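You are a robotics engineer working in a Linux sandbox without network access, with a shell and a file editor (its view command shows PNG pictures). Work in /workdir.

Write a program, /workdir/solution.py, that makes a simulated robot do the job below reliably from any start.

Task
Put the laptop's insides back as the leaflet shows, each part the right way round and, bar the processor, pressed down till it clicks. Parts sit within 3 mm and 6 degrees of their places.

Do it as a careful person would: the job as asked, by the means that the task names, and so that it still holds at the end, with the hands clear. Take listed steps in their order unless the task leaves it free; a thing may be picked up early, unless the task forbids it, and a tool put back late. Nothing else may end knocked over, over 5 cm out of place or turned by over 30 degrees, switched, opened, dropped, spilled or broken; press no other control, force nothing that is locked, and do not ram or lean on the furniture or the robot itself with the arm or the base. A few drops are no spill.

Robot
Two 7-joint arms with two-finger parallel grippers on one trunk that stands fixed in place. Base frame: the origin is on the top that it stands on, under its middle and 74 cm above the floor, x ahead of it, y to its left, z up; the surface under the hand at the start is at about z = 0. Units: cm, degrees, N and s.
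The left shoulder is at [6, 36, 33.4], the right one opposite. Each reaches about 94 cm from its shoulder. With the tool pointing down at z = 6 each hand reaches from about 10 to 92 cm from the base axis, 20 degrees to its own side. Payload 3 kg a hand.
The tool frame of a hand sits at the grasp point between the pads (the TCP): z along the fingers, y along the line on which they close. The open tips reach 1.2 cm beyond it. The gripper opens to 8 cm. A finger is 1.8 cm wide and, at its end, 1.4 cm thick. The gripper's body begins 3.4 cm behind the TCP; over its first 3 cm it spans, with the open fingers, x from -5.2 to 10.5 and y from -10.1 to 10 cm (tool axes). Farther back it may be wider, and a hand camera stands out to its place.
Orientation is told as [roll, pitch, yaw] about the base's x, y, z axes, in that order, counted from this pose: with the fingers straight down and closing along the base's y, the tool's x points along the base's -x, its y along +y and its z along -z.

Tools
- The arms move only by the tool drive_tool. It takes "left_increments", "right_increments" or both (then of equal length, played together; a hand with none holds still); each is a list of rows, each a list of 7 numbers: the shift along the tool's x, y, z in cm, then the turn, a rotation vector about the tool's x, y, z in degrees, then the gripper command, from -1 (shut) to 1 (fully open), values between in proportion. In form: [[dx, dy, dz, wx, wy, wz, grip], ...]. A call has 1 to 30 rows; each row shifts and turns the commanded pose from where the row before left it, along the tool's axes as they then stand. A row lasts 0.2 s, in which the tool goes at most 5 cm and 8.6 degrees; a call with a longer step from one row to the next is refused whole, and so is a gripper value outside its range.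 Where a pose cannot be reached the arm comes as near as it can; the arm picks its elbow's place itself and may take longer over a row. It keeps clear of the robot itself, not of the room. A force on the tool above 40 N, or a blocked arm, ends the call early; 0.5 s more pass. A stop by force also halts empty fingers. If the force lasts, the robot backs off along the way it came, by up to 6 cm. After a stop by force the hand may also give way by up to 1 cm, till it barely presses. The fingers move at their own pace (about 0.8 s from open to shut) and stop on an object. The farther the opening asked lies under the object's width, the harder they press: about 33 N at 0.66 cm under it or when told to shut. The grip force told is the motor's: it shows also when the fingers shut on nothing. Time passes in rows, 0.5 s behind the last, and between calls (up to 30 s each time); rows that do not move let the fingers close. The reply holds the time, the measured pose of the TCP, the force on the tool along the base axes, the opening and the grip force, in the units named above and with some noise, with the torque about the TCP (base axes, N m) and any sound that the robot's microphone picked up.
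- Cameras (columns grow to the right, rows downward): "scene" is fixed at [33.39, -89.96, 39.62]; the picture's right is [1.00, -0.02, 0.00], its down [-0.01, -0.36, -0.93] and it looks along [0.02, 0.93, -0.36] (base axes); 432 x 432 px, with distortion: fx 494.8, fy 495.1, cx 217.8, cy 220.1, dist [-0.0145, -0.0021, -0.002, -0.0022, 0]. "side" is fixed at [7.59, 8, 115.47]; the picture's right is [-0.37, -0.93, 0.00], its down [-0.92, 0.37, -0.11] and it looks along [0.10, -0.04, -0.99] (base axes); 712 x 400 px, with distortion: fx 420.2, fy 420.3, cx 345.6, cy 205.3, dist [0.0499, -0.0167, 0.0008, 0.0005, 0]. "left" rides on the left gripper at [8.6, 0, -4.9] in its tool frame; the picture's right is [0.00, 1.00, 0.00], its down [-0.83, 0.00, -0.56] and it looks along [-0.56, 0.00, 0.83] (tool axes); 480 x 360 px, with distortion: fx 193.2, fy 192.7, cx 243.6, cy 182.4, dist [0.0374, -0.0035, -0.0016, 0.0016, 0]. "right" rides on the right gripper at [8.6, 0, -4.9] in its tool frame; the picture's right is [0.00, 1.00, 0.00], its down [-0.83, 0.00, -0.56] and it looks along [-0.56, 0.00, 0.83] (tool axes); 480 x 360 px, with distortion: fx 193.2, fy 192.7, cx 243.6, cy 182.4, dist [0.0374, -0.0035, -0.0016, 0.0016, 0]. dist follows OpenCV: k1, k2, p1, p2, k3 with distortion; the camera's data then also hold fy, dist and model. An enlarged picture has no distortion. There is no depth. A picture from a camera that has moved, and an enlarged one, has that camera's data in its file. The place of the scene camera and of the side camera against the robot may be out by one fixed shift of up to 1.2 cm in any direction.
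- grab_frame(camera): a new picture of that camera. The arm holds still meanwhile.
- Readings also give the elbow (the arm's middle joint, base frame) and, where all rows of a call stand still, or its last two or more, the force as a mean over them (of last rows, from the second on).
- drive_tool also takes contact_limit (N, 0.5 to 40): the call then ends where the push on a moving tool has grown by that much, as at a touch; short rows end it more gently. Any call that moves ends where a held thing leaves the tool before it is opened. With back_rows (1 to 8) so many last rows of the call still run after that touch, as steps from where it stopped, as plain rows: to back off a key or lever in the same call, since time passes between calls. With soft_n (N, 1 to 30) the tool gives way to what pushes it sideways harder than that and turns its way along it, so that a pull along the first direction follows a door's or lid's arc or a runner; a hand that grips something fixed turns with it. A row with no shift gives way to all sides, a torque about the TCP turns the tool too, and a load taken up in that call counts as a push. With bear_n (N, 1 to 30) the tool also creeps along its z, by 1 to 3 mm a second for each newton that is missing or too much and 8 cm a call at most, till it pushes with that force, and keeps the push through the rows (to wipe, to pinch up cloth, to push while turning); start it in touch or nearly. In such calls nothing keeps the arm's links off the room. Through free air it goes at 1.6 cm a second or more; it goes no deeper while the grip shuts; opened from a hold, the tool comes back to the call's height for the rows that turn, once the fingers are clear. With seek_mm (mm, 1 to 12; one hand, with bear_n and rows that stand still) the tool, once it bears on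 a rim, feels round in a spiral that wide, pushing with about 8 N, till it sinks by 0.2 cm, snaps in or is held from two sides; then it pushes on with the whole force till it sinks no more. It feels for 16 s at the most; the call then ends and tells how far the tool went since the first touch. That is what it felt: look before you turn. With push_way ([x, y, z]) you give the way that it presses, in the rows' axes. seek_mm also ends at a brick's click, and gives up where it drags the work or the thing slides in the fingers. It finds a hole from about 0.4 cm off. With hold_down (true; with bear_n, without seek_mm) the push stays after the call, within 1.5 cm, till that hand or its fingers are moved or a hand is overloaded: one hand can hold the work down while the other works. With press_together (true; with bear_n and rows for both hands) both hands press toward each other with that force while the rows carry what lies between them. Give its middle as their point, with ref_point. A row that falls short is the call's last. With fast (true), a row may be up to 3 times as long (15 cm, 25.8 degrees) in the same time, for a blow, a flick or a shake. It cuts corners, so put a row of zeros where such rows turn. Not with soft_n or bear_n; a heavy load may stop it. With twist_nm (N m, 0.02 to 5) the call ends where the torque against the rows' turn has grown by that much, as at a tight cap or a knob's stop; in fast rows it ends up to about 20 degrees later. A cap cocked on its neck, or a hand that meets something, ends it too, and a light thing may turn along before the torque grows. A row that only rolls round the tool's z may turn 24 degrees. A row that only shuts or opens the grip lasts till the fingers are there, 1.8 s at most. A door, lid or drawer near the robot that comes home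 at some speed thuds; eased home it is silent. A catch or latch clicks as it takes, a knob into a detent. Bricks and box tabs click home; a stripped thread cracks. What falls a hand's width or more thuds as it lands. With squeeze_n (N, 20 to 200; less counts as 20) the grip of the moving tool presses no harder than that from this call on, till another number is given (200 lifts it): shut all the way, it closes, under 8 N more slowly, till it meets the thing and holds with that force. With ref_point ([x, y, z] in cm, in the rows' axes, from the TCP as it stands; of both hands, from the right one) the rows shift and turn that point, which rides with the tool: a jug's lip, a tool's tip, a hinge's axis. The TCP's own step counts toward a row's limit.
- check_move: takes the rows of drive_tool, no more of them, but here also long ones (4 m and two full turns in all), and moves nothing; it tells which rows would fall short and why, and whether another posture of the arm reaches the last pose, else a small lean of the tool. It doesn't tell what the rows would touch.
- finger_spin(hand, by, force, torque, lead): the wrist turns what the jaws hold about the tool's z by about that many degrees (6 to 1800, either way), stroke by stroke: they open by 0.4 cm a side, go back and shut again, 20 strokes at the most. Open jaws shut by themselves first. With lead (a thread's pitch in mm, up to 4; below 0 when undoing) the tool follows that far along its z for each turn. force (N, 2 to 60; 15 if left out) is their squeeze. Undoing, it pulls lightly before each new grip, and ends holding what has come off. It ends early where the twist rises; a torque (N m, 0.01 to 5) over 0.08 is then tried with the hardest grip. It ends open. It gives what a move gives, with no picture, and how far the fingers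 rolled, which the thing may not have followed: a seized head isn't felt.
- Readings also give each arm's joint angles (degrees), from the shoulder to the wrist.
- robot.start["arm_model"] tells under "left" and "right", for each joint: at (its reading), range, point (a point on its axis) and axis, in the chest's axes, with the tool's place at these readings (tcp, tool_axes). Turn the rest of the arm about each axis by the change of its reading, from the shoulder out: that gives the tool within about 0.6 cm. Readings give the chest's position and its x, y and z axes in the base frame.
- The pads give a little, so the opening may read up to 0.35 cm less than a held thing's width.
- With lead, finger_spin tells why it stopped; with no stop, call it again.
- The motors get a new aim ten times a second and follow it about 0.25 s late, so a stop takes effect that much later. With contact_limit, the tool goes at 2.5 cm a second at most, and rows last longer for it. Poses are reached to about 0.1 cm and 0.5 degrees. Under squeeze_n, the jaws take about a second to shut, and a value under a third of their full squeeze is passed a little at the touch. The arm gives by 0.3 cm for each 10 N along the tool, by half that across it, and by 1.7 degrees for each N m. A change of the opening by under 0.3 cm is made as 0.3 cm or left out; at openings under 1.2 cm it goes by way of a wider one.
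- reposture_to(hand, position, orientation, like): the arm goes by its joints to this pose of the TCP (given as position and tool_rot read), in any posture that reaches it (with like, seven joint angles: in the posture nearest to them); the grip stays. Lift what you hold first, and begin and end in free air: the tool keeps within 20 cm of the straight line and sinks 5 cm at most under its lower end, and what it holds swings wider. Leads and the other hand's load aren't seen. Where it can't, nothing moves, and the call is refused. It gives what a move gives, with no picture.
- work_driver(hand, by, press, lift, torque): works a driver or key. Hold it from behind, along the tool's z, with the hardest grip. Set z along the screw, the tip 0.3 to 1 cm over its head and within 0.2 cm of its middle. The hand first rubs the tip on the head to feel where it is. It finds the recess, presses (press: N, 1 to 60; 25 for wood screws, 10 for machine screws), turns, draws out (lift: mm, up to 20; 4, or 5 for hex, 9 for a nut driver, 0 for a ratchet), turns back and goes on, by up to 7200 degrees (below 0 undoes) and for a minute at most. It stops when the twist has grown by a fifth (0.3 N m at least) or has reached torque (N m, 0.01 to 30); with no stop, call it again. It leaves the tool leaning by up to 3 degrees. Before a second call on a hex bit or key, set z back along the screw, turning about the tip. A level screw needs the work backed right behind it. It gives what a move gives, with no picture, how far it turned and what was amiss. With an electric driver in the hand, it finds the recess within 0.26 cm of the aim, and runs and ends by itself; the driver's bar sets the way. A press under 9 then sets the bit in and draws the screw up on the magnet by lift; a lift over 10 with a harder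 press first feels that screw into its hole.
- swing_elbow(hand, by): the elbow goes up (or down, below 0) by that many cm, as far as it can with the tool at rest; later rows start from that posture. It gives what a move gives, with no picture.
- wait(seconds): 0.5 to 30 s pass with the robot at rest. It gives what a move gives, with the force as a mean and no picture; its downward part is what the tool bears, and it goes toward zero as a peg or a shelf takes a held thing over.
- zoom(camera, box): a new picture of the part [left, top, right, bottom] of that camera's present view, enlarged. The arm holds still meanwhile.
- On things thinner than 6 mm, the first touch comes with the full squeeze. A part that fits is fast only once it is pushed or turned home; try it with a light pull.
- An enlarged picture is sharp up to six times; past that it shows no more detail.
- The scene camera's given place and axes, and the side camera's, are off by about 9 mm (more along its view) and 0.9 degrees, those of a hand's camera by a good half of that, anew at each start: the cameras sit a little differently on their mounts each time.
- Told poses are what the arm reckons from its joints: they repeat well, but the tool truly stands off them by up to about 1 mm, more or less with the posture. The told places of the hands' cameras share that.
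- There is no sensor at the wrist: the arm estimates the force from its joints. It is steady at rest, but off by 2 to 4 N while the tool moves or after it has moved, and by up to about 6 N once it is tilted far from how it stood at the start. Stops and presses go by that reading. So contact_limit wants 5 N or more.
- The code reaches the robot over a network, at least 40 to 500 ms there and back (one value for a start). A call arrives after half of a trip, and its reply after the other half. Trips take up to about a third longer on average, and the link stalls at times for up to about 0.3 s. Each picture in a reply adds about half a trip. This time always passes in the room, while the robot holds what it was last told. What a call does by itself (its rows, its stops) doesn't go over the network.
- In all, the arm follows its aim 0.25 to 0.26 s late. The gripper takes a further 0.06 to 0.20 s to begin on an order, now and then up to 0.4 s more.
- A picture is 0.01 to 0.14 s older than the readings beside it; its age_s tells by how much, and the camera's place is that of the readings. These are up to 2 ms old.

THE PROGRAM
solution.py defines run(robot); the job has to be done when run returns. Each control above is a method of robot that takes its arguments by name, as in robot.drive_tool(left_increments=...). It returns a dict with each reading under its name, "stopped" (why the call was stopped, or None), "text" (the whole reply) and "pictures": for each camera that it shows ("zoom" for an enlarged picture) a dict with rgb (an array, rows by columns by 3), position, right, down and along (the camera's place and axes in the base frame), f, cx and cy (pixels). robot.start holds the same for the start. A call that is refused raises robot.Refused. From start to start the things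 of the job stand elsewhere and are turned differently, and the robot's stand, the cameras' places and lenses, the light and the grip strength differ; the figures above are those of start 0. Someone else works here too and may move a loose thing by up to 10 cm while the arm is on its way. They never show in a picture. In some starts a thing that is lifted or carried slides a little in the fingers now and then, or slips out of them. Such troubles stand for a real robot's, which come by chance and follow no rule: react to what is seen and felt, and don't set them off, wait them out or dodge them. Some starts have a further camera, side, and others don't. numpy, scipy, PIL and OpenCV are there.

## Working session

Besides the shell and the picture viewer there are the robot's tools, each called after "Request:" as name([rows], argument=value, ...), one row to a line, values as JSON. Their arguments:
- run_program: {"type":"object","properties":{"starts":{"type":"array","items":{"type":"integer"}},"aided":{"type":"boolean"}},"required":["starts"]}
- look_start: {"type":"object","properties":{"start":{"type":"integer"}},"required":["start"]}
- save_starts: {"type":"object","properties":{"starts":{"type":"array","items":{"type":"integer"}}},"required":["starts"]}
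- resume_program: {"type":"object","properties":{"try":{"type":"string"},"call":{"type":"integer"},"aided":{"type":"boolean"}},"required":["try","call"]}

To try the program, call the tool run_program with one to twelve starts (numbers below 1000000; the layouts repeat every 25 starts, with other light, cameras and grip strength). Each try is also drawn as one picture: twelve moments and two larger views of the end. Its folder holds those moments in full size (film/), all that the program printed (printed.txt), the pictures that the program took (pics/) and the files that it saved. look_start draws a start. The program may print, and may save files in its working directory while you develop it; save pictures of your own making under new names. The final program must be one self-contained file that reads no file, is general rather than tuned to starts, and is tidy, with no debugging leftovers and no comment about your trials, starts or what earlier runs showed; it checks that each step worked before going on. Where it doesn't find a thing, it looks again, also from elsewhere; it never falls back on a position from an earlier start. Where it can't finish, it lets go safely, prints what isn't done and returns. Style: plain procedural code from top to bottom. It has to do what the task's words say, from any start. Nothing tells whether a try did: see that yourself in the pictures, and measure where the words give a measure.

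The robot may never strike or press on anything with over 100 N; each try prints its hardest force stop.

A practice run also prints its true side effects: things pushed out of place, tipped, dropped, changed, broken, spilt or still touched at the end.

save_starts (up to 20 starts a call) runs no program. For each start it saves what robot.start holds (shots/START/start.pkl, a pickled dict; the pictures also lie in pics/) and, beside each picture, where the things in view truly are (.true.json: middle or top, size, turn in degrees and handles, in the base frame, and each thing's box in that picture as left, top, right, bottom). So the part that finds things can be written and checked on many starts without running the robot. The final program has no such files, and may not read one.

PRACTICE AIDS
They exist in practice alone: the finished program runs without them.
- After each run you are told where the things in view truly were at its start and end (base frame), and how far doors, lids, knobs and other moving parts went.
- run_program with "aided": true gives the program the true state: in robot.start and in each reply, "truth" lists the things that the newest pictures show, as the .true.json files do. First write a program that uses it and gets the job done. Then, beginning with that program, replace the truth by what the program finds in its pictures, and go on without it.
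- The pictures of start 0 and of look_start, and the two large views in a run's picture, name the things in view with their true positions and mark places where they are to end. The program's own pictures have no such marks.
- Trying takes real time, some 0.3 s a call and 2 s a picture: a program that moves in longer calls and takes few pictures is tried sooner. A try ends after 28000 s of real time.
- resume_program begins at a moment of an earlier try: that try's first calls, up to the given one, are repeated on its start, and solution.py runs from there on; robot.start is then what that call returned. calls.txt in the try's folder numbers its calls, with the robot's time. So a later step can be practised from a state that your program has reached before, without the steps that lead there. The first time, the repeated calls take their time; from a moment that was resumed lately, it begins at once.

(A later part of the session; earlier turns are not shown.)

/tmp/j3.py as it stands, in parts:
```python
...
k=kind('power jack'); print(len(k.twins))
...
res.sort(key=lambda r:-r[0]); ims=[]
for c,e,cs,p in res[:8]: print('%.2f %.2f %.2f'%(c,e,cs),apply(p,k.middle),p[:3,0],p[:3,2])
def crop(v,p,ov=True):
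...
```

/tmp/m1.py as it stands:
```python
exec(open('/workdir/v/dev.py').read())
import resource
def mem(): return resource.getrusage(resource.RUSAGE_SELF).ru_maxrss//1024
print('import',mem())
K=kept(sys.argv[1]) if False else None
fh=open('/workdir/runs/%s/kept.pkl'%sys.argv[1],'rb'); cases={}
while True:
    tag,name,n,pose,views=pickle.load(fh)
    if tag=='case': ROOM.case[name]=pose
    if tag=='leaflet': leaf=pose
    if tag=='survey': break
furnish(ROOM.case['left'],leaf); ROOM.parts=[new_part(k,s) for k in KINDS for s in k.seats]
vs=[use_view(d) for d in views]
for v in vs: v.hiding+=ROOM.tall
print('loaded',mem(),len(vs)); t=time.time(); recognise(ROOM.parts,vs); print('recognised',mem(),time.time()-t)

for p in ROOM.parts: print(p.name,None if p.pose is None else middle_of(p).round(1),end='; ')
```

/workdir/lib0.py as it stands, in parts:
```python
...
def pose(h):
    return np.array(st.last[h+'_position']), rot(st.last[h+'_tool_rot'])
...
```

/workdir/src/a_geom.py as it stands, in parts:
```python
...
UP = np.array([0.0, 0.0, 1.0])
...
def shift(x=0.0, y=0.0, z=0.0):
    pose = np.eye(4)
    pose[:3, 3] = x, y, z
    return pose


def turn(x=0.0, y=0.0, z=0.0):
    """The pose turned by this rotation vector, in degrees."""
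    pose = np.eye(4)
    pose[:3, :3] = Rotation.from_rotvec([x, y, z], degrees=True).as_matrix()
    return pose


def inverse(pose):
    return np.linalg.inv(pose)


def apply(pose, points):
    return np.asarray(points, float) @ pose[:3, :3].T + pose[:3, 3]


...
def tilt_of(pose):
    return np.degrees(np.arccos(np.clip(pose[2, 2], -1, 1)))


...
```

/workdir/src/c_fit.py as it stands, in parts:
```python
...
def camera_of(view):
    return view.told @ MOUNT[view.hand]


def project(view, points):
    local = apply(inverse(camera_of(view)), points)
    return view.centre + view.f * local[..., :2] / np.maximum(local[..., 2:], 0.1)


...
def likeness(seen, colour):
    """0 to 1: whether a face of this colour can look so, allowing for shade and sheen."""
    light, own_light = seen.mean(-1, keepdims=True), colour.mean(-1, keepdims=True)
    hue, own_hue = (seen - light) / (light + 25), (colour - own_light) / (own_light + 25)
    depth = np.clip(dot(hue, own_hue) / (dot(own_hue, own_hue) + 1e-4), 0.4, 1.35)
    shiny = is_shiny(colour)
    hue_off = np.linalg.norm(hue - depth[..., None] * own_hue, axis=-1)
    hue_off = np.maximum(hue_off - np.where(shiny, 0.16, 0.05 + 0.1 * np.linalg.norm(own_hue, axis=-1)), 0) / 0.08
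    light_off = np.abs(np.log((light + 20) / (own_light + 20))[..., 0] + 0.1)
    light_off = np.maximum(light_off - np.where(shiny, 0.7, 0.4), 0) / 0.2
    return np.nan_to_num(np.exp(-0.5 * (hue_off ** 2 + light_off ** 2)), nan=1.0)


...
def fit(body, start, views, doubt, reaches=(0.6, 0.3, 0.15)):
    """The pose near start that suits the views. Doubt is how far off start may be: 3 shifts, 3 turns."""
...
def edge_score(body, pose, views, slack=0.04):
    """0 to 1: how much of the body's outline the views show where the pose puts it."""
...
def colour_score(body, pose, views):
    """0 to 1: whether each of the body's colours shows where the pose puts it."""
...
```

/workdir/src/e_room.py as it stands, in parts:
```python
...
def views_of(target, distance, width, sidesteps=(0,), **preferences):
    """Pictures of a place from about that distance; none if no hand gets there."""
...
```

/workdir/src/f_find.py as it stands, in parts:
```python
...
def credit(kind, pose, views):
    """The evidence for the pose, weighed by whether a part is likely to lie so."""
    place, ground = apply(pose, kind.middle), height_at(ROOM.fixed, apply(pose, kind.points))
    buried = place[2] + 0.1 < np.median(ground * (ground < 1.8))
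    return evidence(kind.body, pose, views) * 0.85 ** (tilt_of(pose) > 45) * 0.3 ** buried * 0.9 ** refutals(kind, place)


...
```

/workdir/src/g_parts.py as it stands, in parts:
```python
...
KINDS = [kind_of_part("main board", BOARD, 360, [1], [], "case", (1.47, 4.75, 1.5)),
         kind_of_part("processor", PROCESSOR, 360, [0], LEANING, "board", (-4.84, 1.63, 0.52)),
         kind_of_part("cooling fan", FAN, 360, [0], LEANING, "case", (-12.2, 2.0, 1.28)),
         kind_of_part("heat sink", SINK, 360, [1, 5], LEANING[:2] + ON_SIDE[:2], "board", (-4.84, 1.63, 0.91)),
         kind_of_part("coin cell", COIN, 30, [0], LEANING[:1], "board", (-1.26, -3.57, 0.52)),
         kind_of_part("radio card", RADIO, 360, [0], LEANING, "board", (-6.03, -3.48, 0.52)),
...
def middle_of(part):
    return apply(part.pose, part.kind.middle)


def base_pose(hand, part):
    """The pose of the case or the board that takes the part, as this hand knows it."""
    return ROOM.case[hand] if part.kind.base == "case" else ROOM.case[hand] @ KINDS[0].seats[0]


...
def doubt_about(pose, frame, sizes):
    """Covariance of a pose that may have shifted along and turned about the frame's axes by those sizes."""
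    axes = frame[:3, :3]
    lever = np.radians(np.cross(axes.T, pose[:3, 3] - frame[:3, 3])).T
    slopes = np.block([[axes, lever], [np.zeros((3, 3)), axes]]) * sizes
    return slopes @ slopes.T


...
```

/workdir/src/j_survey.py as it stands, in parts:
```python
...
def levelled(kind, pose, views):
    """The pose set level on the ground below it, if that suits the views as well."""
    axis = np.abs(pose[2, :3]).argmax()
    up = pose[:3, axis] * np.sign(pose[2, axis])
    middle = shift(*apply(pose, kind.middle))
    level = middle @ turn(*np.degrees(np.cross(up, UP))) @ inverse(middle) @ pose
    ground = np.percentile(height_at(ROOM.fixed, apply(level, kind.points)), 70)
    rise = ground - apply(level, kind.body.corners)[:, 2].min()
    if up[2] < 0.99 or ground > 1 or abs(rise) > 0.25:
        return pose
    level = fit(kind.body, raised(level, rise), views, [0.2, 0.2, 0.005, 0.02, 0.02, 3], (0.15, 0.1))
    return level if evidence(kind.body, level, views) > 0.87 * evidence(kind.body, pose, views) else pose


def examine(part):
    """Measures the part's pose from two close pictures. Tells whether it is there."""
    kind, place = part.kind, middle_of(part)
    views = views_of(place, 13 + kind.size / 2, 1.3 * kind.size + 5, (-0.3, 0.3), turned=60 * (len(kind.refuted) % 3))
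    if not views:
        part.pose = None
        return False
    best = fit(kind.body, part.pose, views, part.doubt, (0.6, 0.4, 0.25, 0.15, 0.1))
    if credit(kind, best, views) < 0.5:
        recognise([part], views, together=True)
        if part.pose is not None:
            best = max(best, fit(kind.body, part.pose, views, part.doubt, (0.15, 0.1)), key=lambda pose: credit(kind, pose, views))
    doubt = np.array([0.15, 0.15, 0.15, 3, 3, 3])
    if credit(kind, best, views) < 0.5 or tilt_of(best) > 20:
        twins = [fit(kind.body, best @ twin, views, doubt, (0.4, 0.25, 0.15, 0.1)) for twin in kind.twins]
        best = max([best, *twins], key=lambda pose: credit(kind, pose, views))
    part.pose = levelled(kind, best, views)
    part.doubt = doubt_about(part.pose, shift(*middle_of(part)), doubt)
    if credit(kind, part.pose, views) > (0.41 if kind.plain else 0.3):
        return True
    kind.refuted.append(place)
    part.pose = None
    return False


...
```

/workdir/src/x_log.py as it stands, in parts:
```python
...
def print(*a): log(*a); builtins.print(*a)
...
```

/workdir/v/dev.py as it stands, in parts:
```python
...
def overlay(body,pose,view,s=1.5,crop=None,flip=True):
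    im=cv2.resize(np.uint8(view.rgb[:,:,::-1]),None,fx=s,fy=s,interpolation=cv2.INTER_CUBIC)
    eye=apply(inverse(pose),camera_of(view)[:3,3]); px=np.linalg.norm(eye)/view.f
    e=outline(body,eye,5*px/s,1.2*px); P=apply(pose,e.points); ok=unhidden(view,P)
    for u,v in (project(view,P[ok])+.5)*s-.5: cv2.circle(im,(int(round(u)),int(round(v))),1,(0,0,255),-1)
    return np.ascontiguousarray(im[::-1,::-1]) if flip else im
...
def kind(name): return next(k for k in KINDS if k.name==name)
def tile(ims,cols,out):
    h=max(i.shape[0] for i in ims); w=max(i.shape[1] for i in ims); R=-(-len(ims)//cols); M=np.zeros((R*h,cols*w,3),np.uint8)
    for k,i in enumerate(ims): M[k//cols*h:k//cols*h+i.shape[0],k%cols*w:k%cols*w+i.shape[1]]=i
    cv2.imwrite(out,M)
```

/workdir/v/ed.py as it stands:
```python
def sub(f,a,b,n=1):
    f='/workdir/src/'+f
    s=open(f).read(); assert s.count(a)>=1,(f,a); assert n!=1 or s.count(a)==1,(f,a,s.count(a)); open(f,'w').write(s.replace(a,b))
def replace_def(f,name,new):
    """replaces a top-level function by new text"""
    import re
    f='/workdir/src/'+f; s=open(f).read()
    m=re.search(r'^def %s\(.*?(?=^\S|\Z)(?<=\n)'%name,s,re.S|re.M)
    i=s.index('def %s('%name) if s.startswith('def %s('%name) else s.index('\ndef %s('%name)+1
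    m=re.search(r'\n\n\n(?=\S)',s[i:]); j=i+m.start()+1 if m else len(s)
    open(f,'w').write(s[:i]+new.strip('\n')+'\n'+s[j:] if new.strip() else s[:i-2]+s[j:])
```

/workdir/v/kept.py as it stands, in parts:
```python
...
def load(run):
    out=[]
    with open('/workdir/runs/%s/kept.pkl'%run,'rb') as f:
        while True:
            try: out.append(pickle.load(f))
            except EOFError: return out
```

View /tmp/a.png

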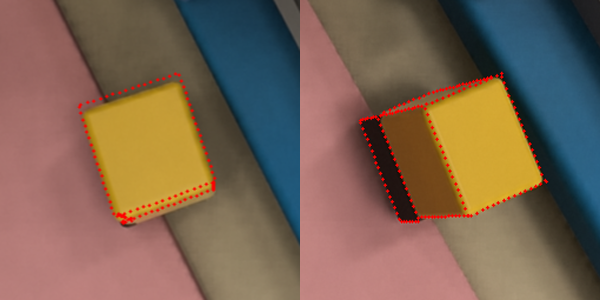

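```bash
cd /workdir && export OMP_NUM_THREADS=1 OPENBLAS_NUM_THREADS=1 && python3 - <<'E'
import sys; sys.path.insert(0,'v')
from ed import *
sub('c_fit.py',"hue, own_hue = (seen - light) / (light + 25), (colour","hue, own_hue = (seen - light) / np.maximum(light + 25, 75), (colour")
sub('j_survey.py','''    doubt = np.array([0.15, 0.15, 0.15, 3, 3, 3])
    if credit(kind, best, views) < 0.5 or tilt_of(best) > 20:
        twins = [fit(kind.body, best @ twin, views, doubt, (0.4, 0.25, 0.15, 0.1)) for twin in kind.twins]
        best = max([best, *twins], key=lambda pose: credit(kind, pose, views))
    part.pose = levelled(kind, best, views)
    part.doubt = doubt_about(part.pose, shift(*middle_of(part)), doubt)
''','''    if credit(kind, best, views) < 0.5 or tilt_of(best) > 20:
        twins = ranked_fits(kind, [best @ twin for twin in kind.twins], views)[:4]
        leans = [about_middle(kind, twin, turn(x, y)) for twin in twins for x, y in ((12, 0), (-12, 0), (0, 12), (0, -12))]
        best = max(best, twins[0], ranked_fits(kind, leans, views)[0], key=lambda pose: credit(kind, pose, views))
    part.pose = levelled(kind, best, views)
    part.doubt = doubt_about(part.pose, shift(*middle_of(part)), np.array([0.15, 0.15, 0.15, 3, 3, 3]))
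''')
sub('j_survey.py','''    middle = shift(*apply(pose, kind.middle))
    level = middle @ turn(*np.degrees(np.cross(up, UP))) @ inverse(middle) @ pose
''','''    level = about_middle(kind, pose, turn(*np.degrees(np.cross(up, UP))))
''')
sub('j_survey.py','''def examine(part):''','''def ranked_fits(kind, starts, views):
    """The poses that suit the views near each of these rough ones, the best first."""
    doubts = [doubt_about(start, shift(*apply(start, kind.middle)), np.array([0.25, 0.25, 0.25, 8, 8, 5])) for start in starts]
    poses = [fit(kind.body, start, views, doubt, (0.6, 0.4, 0.25, 0.15, 0.1)) for start, doubt in zip(starts, doubts)]
    return sorted(poses, key=lambda pose: -credit(kind, pose, views))


def examine(part):''')
sub('g_parts.py','''def base_pose(hand, part):''','''def about_middle(kind, pose, rotation):
    middle = shift(*apply(pose, kind.middle))
    return middle @ rotation @ inverse(middle) @ pose


def base_pose(hand, part):''')
E
for i in 1 2; do python3 /tmp/x1.py; done; python3 /tmp/m1.py 031_start22
```

```text
032_start110 623 True (array([31.28, 22.16,  0.8 ]), array([-1.,  0., -0.]), array([-0.13, -0.99, -0.  ]), np.float64(0.4117426926606569)) 4.9s
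    7 ('right', -24, 0, 21, np.float64(4.2), (np.float64(-7.0167092985348775e-15), array([-0., 45.,  0.])))
032_start110 649 True (array([46.98, 43.95,  0.78]), array([ 0.01, -0.02, -1.  ]), array([ 0.01,  0.02, -1.  ]), np.float64(0.5425053763901339)) 4.4s
    84 ('left', -24, 3.1, 78, np.float64(20.5), (np.float64(89.99999999999999), array([ 0., 78.,  0.])))
032_start110 946 True (array([47.06, 44.13,  0.61]), array([-0.26, -0.01, -0.97]), array([ 0.01,  0.26, -0.97]), np.float64(0.31592684430757634)) 4.7s
    75 ('left', -24, 3.1, 78, np.float64(20.4), (np.float64(89.99999999999999), array([ 0., 78.,  0.])))
032_start123 613 True (array([ 38.67, -22.  ,   3.15]), array([ 0.02, -1.  ,  0.01]), array([ 0.71, -0.7 ,  0.01]), np.float64(0.593472400440395)) 4.8s
    56 ('right', -12, 0, 33, np.float64(3.0), (np.float64(-1.2722218725854067e-14), array([ 0., 45.,  0.])))
032_start110 623 True (array([31.28, 22.16,  0.8 ]), array([-1.,  0., -0.]), array([-0.13, -0.99, -0.  ]), np.float64(0.4117426926606569)) 4.5s
    7 ('right', -24, 0, 21, np.float64(4.2), (np.float64(-7.0167092985348775e-15), array([-0., 45.,  0.])))
032_start110 649 True (array([46.98, 43.95,  0.78]), array([ 0.01, -0.02, -1.  ]), array([ 0.01,  0.02, -1.  ]), np.float64(0.5425053763901339)) 4.6s
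    84 ('left', -24, 3.1, 78, np.float64(20.5), (np.float64(89.99999999999999), array([ 0., 78.,  0.])))
032_start110 946 True (array([47.06, 44.13,  0.61]), array([-0.26, -0.01, -0.97]), array([ 0.01,  0.26, -0.97]), np.float64(0.31592684430757634)) 4.5s
    75 ('left', -24, 3.1, 78, np.float64(20.4), (np.float64(89.99999999999999), array([ 0., 78.,  0.])))
032_start123 613 True (array([ 38.67, -22.  ,   3.15]), array([ 0.02, -1.  ,  0.01]), array([ 0.71, -0.7 ,  0.01]), np.float64(0.593472400440395)) 4.9s
    56 ('right', -12, 0, 33, np.float64(3.0), (np.float64(-1.2722218725854067e-14), array([ 0., 45.,  0.])))
import 95
loaded 131 18
recognised 295 21.50682783126831
main board [51.6 20.1  1.5]; processor [ 19.5 -11.6   0.1]; cooling fan [ 9.6 -8.8  0.5]; heat sink [12.9 19.2  1.1]; coin cell [ 27.6 -56.5   0.3]; radio card [ 31.5 -45.    1. ]; memory stick [ 24.6 -40.    1. ]; memory stick [ 24.5 -50.2   1. ]; lid hinge [ 55.7 -41.2   0.6]; lid hinge [45.1  2.   0.6]; port board [ 31.8 -51.4   1.2]; power jack [51.8 -7.4  0.6]; speaker [ 40.5 -44.3   0.8]; speaker [ 39.3 -37.5   1.4]; flat battery [ 52.9 -54.3   0.6]; hard drive [29.3 19.1  1.1]; 
```

```bash
cd /workdir && export OMP_NUM_THREADS=1 OPENBLAS_NUM_THREADS=1 && cat > /tmp/j4.py <<'E'
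exec(open('/tmp/j3.py').read().split("res=[]")[0])
def crop(v,p,ov=True):
    P=apply(p,k.middle); u=project(v,P); w=int(4.0*v.f/np.linalg.norm(camera_of(v)[:3,3]-P))
    im=overlay(k.body,p,v,1,flip=False) if ov else np.uint8(v.rgb[:,:,::-1])
    im=cv2.getRectSubPix(im,(w,w),tuple(map(float,u)))[::-1,::-1]
    return cv2.resize(im,(300,300),interpolation=cv2.INTER_CUBIC)
def sh(p): print('%.2f %.2f %.2f'%(credit(k,p,vs),edge_score(k.body,p,vs),colour_score(k.body,p,vs)),apply(p,k.middle),p[:3,0],p[:3,2])
tw=ranked_fits(k,[pose@t for t in k.twins],vs)
for p in tw[:6]: sh(p)
p0=max([p for p in tw if p[1,2]>0.7 and p[2,0]<-0.7],key=lambda p:edge_score(k.body,p,vs)); print(); sh(p0)
ls=ranked_fits(k,[about_middle(k,p0,turn(x,y)) for x in (-10,0,10) for y in (-10,0,10)],vs)
for p in ls: sh(p)
tile([crop(v,p) for v in vs for p in ls[:3]],3,'/tmp/a.png')
E
python3 /tmp/j4.py
```

```text
24
0.44 0.51 0.92 [31.28 22.15  0.78] [ 0.03  0.07 -1.  ] [-0.13 -0.99 -0.07]
0.43 0.59 0.83 [31.32 22.3   0.93] [ 0.03  0.24 -0.97] [0.14 0.96 0.24]
0.34 0.40 0.88 [31.27 22.18  0.81] [ 0.15  0.97 -0.19] [ 0.02 -0.19 -0.98]
0.33 0.36 0.91 [31.25 22.04  0.84] [-0.16 -0.99 -0.07] [ 0.02  0.07 -1.  ]
0.30 0.36 0.88 [31.18 22.16  0.77] [-0.99  0.14 -0.01] [ 0.01 -0.   -1.  ]
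0.24 0.37 0.61 [31.18 22.16  0.77] [ 0.99 -0.15  0.  ] [ 0.   -0.01 -1.  ]

0.43 0.59 0.80 [31.32 22.3   0.93] [ 0.03  0.24 -0.97] [0.14 0.96 0.24]
0.42 0.60 0.80 [31.32 22.3   0.96] [ 0.03  0.27 -0.96] [0.13 0.95 0.27]
0.44 0.61 0.83 [31.32 22.3   0.96] [ 0.04  0.27 -0.96] [0.13 0.95 0.27]
0.41 0.60 0.75 [31.32 22.3   0.95] [ 0.03  0.25 -0.97] [0.14 0.96 0.25]
0.48 0.61 0.78 [31.32 22.3   0.95] [ 0.03  0.26 -0.97] [0.13 0.96 0.26]
0.45 0.61 0.66 [31.32 22.3   0.95] [ 0.04  0.26 -0.97] [0.13 0.96 0.26]
0.45 0.61 0.83 [31.32 22.3   0.95] [ 0.04  0.26 -0.96] [0.13 0.96 0.27]
0.46 0.60 0.81 [31.32 22.3   0.96] [ 0.04  0.27 -0.96] [0.13 0.95 0.27]
0.41 0.61 0.83 [31.32 22.3   0.95] [ 0.03  0.26 -0.97] [0.13 0.96 0.26]
0.43 0.61 0.77 [31.32 22.3   0.95] [ 0.03  0.26 -0.96] [0.13 0.96 0.26]
```

View /tmp/a.png

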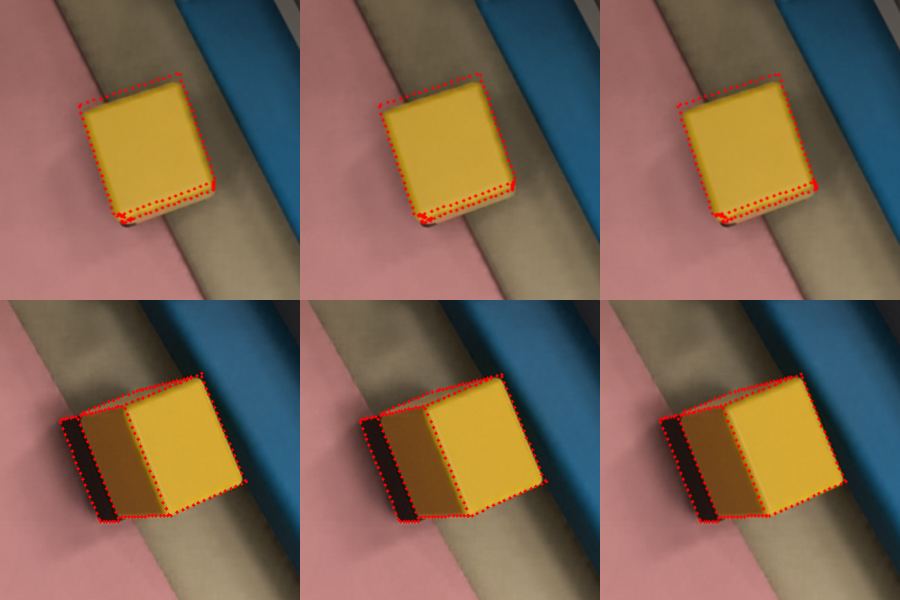

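```bash
cd /workdir && export OMP_NUM_THREADS=1 OPENBLAS_NUM_THREADS=1 && python3 - <<'E'
import sys; sys.path.insert(0,'v')
from ed import *
sub('j_survey.py','''    kind, place = part.kind, middle_of(part)
    views = views_of(place, 13 + kind.size / 2, 1.3 * kind.size + 5, (-0.3, 0.3), turned=60 * (len(kind.refuted) % 3))
''','''    kind, place, turned = part.kind, middle_of(part), 60 * (len(part.kind.refuted) % 3)
    views = views_of(place, 13 + kind.size / 2, 1.3 * kind.size + 5, (-0.3, 0.3), turned=turned)
''')
sub('j_survey.py','''    if credit(kind, best, views) < 0.5 or tilt_of(best) > 20:
''','''    if credit(kind, best, views) > 0.22 and (credit(kind, best, views) < 0.45 or tilt_of(best) > 45):
        views += views_of(apply(best, kind.middle), 13 + kind.size / 2, 1.3 * kind.size + 5, (-0.4, 0.4), turned=turned - 90)
''')
sub('j_survey.py','"""Measures the part\'s pose from two close pictures. Tells whether it is there."""','"""Measures the part\'s pose from two close pictures, or from four if it lies oddly. Tells whether it is there."""')
E
cat >> /tmp/m1.py <<'E'

print()
for k in KINDS: print(k.name,[(l.place.round(1).tolist(),round(l.score,2),round(tilt_of(l.pose))) for l in k.leads])
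E
python3 /tmp/m1.py 031_start22; grep -n -i hinge runs/031_start22/log.txt | head; grep -i hinge shots/22/pics/*left*.true.json | head -3; python3 - <<'E'
import json,glob
for f in glob.glob('/workdir/shots/22/**/*.true.json',recursive=True):
    d=json.load(open(f)); 
    for t in (d if isinstance(d,list) else d.get('things',[])):
        if 'hinge' in str(t.get('name')): print(f[-22:],t)
E
```

```text
import 95
loaded 131 18
recognised 294 20.63547706604004
main board [51.6 20.1  1.5]; processor [ 19.5 -11.6   0.1]; cooling fan [ 9.6 -8.8  0.5]; heat sink [12.9 19.2  1.1]; coin cell [ 27.6 -56.5   0.3]; radio card [ 31.5 -45.    1. ]; memory stick [ 24.6 -40.    1. ]; memory stick [ 24.5 -50.2   1. ]; lid hinge [ 55.7 -41.2   0.6]; lid hinge [45.1  2.   0.6]; port board [ 31.8 -51.4   1.2]; power jack [51.8 -7.4  0.6]; speaker [ 40.5 -44.3   0.8]; speaker [ 39.3 -37.5   1.4]; flat battery [ 52.9 -54.3   0.6]; hard drive [29.3 19.1  1.1]; 
main board []
processor []
cooling fan []
heat sink []
coin cell [([42.1, -30.7, 1.4], np.float64(0.23), 1), ([55.8, 6.9, 0.2], np.float64(0.21), 1)]
radio card []
memory stick []
lid hinge [([31.7, -34.1, 0.7], np.float64(0.48), 3), ([28.6, -40.9, 0.8], np.float64(0.47), 109), ([43.8, 18.3, 2.5], np.float64(0.46), 27)]
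port board []
power jack [([14.0, -8.5, 0.6], np.float64(0.19), 3), ([50.6, -7.0, 0.9], np.float64(0.17), 26), ([12.7, -6.2, 0.6], np.float64(0.16), 0)]
speaker []
flat battery [([30.0, -12.3, 1.9], np.float64(0.21), 1)]
hard drive [([43.0, -29.3, 1.6], np.float64(0.26), 2)]
13:      lid hinge [ 55.72 -41.16   0.59] yaw 115 tilt 4 
14:      lid hinge [ 30.55 -12.4    1.88] yaw -0 tilt 6 
135:LID HINGE [452 943s]
136:  examine [458 950s] lid hinge right True [ 55.73 -41.16   0.48] yaw 118 tilt 0 ev 0.74 
137:  plan [458 950s] lid hinge right SEAT w 2.40 [0.   0.   1.25] pitch 0 depth 0.63 drop 0.00 spread 0.9 cost 0.0
144:  examine [484 1000s] lid hinge right True [45.85 -3.45  1.98] yaw 90 tilt 3 ev 0.67 [ 0.02  0.01  0.05 -2.6   0.37  0.22]
152:LID HINGE [492 1017s]
154:  examine [498 1024s] lid hinge right True [ 30.63 -12.3    1.89] yaw -180 tilt 105 ev 0.30 
155:  plan [498 1024s] lid hinge right ASIDE [20.3   0.29  0.47] yaw -45 tilt 42 w 3.20 [0.   0.7  0.23] pitch 24 depth 0.91 drop 0.00 spread 0.9 cost 4.4
156:   TROUBLE [501 1031s] the lid hinge is no longer where it was
{"time_s": 0.0, "things": [{"name": "processor", "centre": [19.5, -11.6, 0.2], "size": [3.5, 3.5, 0.4], "yaw": 2.0, "tilt": 0, "foot_top_z": [0.0, 0.4]}, {"name": "main board", "centre": [51.6, 20.1, 1.6], "size": [17.0, 10.5, 1.8], "yaw": -128.0, "tilt": 4, "foot_top_z": [0.0, 3.2], "box": [275, 27, 383, 142]}, {"name": "cooling fan", "centre": [9.7, -8.9, 0.6], "size": [5.6, 5.6, 1.1], "yaw": 63.0, "tilt": 0, "foot_top_z": [0.0, 1.1]}, {"name": "hard drive", "centre": [29.3, 19.1, 1.1], "size": [7.8, 5.4, 0.8], "yaw": 30.0, "tilt": 6, "foot_top_z": [0.2, 2.0]}, {"name": "flat battery", "centre": [52.8, -54.3, 0.6], "size": [15.0, 5.4, 0.9], "yaw": -149.0, "tilt": 1, "foot_top_z": [0.0, 1.3]},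 {"name": "speaker", "centre": [39.3, -37.5, 1.4], "size": [1.8, 4.8, 1.1], "yaw": -92.0, "tilt": 0, "foot_top_z": [0.8, 1.9]}, {"name": "speaker", "centre": [40.5, -44.3, 0.8], "size": [1.8, 4.8, 1.1], "yaw": -90.0, "tilt": 0, "foot_top_z": [0.2, 1.3]}, {"name": "lid hinge", "centre": [55.7, -41.1, 0.6], "size": [3.2, 1.4, 1.2], "yaw": 119.0, "tilt": 0, "foot_top_z": [0.0, 1.3], "box": [-1, 108, 18, 123]}, {"name": "lid hinge", "centre": [28.6, -40.8, 0.8], "size": [3.2, 1.4, 1.2], "yaw": 111.0, "tilt": 107, "foot_top_z": [0.0, 1.7]}, {"name": "power jack", "centre": [51.8, -7.3, 0.6], "size": [1.6, 1.4, 1.2], "yaw": 161.0, "tilt": 0, "foot_top_z": [0.0, 1.2], "box": [176, 91, 186, 103]}, {"name": "port board", "centre": [31.8, -51.5, 1.3], "size": [2.8, 4.0, 1.0], "yaw": -86.0, "tilt": 0, "foot_top_z": [0.8, 1.8]}, {"name": "memory stick", "centre": [24.6, -40.0, 1.0], "size": [6.8, 3.0, 0.4], "yaw": -90.0, "tilt": 0, "foot_top_z": [0.8, 1.2]}, {"name": "memory stick", "centre": [24.6, -50.2, 1.0], "size": [6.8, 3.0, 0.4], "yaw": -90.0, "tilt": 0, "foot_top_z": [0.8, 1.2]}, {"name": "radio card", "centre": [31.4, -45.0, 1.0], "size": [3.0, 2.7, 0.4], "yaw": -90.0, "tilt": 0, "foot_top_z": [0.8, 1.2]}, {"name": "coin cell", "centre": [27.6, -56.5, 0.4], "size": [2.0, 2.0, 0.3], "yaw": -111.0, "tilt": 0, "foot_top_z": [0.2, 0.5]}, {"name": "heat sink", "centre": [13.0, 18.9, 0.9], "size": [14.5, 3.0, 2.4], "yaw": 138.0, "tilt": 7, "foot_top_z": [-1.2, 3.0]}]}
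ics/000_side.true.json {'name': 'lid hinge', 'centre': [55.7, -41.1, 0.6], 'size': [3.2, 1.4, 1.2], 'yaw': 119.0, 'tilt': 0, 'foot_top_z': [0.0, 1.3], 'box': [379, 54, 388, 65]}
ics/000_side.true.json {'name': 'lid hinge', 'centre': [28.6, -40.8, 0.8], 'size': [3.2, 1.4, 1.2], 'yaw': 111.0, 'tilt': 107, 'foot_top_z': [0.0, 1.7], 'box': [437, 128, 447, 140]}
cs/000_scene.true.json {'name': 'lid hinge', 'centre': [55.7, -41.1, 0.6], 'size': [3.2, 1.4, 1.2], 'yaw': 119.0, 'tilt': 0, 'foot_top_z': [0.0, 1.3], 'box': [328, 276, 343, 287]}
cs/000_scene.true.json {'name': 'lid hinge', 'centre': [28.6, -40.8, 0.8], 'size': [3.2, 1.4, 1.2], 'yaw': 111.0, 'tilt': 107, 'foot_top_z': [0.0, 1.7], 'box': [209, 273, 219, 284]}
cs/000_right.true.json {'name': 'lid hinge', 'centre': [55.7, -41.1, 0.6], 'size': [3.2, 1.4, 1.2], 'yaw': 119.0, 'tilt': 0, 'foot_top_z': [0.0, 1.3], 'box': [218, 188, 232, 197]}
cs/000_right.true.json {'name': 'lid hinge', 'centre': [28.6, -40.8, 0.8], 'size': [3.2, 1.4, 1.2], 'yaw': 111.0, 'tilt': 107, 'foot_top_z': [0.0, 1.7], 'box': [207, 53, 228, 69]}
ics/000_left.true.json {'name': 'lid hinge', 'centre': [55.7, -41.1, 0.6], 'size': [3.2, 1.4, 1.2], 'yaw': 119.0, 'tilt': 0, 'foot_top_z': [0.0, 1.3], 'box': [-1, 108, 18, 123]}
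ics/000_left.true.json {'name': 'lid hinge', 'centre': [28.6, -40.8, 0.8], 'size': [3.2, 1.4, 1.2], 'yaw': 111.0, 'tilt': 107, 'foot_top_z': [0.0, 1.7]}
```

```bash
cd /workdir && export OMP_NUM_THREADS=1 OPENBLAS_NUM_THREADS=1 && cat v/wedge0.py; grep -n "stroke\|sunken" runs/032_start116/log.txt | head -24; echo; grep -n -A1 "stroke\|sunken" runs/032_start102/log.txt | cut -c1-330| head -40
```

```text
exec(open('/workdir/v/plan0.py').read().split("if __name__")[0])
LAY=pickle.load(open('/workdir/v/layouts.pkl','rb'))
def rough_scene(n):
    F=shift(36.4,{1:-1,2:-16,3:-16,5:-6,9:4,16:-16,17:-16,20:-16,8:-1,15:4,19:4,4:-6,12:4,24:-16}[n])@turn(z=-90)
    for h in HANDS: ROOM.case[h]=F
    furnish(F,F@shift(*LEAF.get(n,(0,18.2)))); ROOM.parts=[new_part(k,s) for k in KINDS for s in k.seats]
    for t in LAY[n]:
        q=[x for x in ROOM.parts if x.name==t['name'] and x.pose is None]
        if q: q[0].pose=shift(*t['centre'])@turn(z=t['yaw'])@shift(*-q[0].kind.middle)
    return F
def fake(h,tool):
    ROBOT.now[h+'_position']=tool[:3,3]; ROBOT.now[h+'_tool_rot']=Rotation.from_matrix((tool@DOWN)[:3,:3]).as_euler('xyz',degrees=True)
if __name__=='__main__':
  for n in map(int,sys.argv[1:]):
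    F=rough_scene(n); p=ROOM.parts[1]; p.pose[2,3]=SUNKEN; ROBOT.now={}
    for h in HANDS: fake(h,pointing((36,0,20),0))
    ROBOT.busy=hand_for(p.pose[:3,3])
    print('L',n,F[:2,3],apply(inverse(F),p.pose[:3,3]),[o.name for o in neighbours(p)]); tot=0
    for i in range(25):
        if not is_caught(p): print('   FREE total %.1f'%tot); break
        t=time.time(); pl=plan_stroke(p)
        if pl is None: print('   NO PLAN %.1fs'%(time.time()-t),under_case(p.pose),under_case(p.pose,DIE)); break
        loc=apply(inverse(F),pl.tool[:3,3]+TIP*pl.tool[:3,2]); y,lean=heading_of(pl.tool)
        print('   ',apply(inverse(F),p.pose[:3,3])[:2],'step',(pl.step@F[:3,:3])[:2],'tip',loc,pl.hand,'yaw %.0f pitch %.0f cost %.1f  %.1fs'%(y,lean[1],pl.cost,time.time()-t))
        ROBOT.busy=pl.hand; fake(pl.hand,pl.tool); p.pose=shift(*pl.step*(1-SLIP))@p.pose; tot+=np.linalg.norm(pl.step)
21:  sunken [119 121s] 24 [14.61  4.98] yaw 168
22:  sunken [130 163s] 3 [14.61  5.13] yaw 78
23:  stroke [130 163s] right step [-0.  -1.3] tip [17.15  6.13  1.24] yaw 90 pitch 8 cost 4.2
27:   stroked [155 234s] [-0.   -1.05]
28:  sunken [164 241s] 3 [14.51  4.73] yaw 72
29:  stroke [164 241s] right step [-0.  -0.8] tip [17.15  5.53  1.24] yaw 90 pitch 8 cost 4.6
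33:   stroked [184 292s] [-0.   -0.65]
34:  sunken [193 300s] 3 [14.41  4.49] yaw 69
35:  stroke [193 300s] right step [ 0.25 -0.43] tip [13.8   3.4   1.69] yaw 0 pitch 38 cost 3.2
39:   stroked [213 347s] [ 0.23 -0.41]
40:  sunken [222 353s] 3 [14.44  4.43] yaw 72
41:  stroke [222 353s] right step [ 0.25 -0.43] tip [13.84  3.34  1.69] yaw 0 pitch 38 cost 3.2
45:   stroked [242 404s] [ 0.21 -0.37]
46:  sunken [251 409s] 3 [14.45  4.41] yaw 72
47:  stroke [251 409s] right step [ 0.17 -0.3 ] tip [14.05  3.32  1.69] yaw 0 pitch 38 cost 3.0
51:   stroked [270 450s] [ 0.15 -0.26]
52:  sunken [279 455s] 3 [14.45  4.35] yaw 72
53:  stroke [279 455s] right step [ 0.17 -0.3 ] tip [14.05  3.36  1.69] yaw 0 pitch 38 cost 2.8
57:   stroked [297 495s] [ 0.19 -0.33]
58:  sunken [306 500s] 3 [14.49  4.32] yaw 72
59:  stroke [306 500s] right step [ 0.35 -0.35] tip [13.69  3.33  1.69] yaw 0 pitch 38 cost 3.1
63:   stroked [324 540s] [ 0.27 -0.27]
64:  sunken [333 545s] 3 [14.46  4.3 ] yaw 72
65:  stroke [333 545s] right step [ 0.35 -0.35] tip [13.86  3.31  1.69] yaw 0 pitch 38 cost 3.0

23:  sunken [127 167s] 24 [15.3  5.9] yaw 102
24:  sunken [136 177s] 3 [15.3  6. ] yaw 96
25:  stroke [136 177s] right step [ 0.69 -0.4 ] tip [17.14  4.9   1.24] yaw 90 pitch 8 cost 1.6
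26-   touch [136 177s] right [ 41.35 -32.99   2.47] yaw 90 tilt 8
--
29:   stroked [161 250s] [ 0.54 -0.31]
30:  sunken [170 257s] 3 [15.64  5.74] yaw 99
31:  stroke [170 257s] right step [ 0.48 -0.13] tip [17.18  5.54  1.24] yaw 90 pitch 8 cost 1.3
32-   touch [170 257s] right [ 41.99 -33.03   2.47] yaw 90 tilt 8
--
35:   stroked [192 315s] [ 0.43 -0.11]
36:  sunken [201 322s] 3 [15.96  5.63] yaw 99
37:  stroke [201 322s] right step [0.8 0. ] tip [17.11  5.63  1.24] yaw 90 pitch 8 cost 1.3
38-   touch [201 322s] right [ 42.07 -32.96   2.47] yaw 90 tilt 8
--
41:   stroked [227 403s] [0.69 0.  ]
42:  sunken [236 410s] 3 [16.65  5.73] yaw 96
43:  stroke [236 410s] right step [0.77 0.21] tip [17.09  5.63  1.24] yaw 90 pitch 8 cost 1.3
44-   touch [236 410s] right [ 42.07 -32.94   2.47] yaw 90 tilt 8
--
47:   stroked [260 478s] [0.67 0.18]
48:  sunken [269 485s] 3 [17.38  5.91] yaw 96
49:  stroke [269 485s] right step [0.57 0.57] tip [17.32  5.11  1.24] yaw 90 pitch 8 cost 1.5
50-   touch [269 485s] right [ 41.55 -33.17   2.47] yaw 90 tilt 8
--
54:   stroked [287 533s] [0.53 0.53]
55:  sunken [296 541s] 3 [18.05  6.29] yaw 96
56-MAIN BOARD [296 541s]
```

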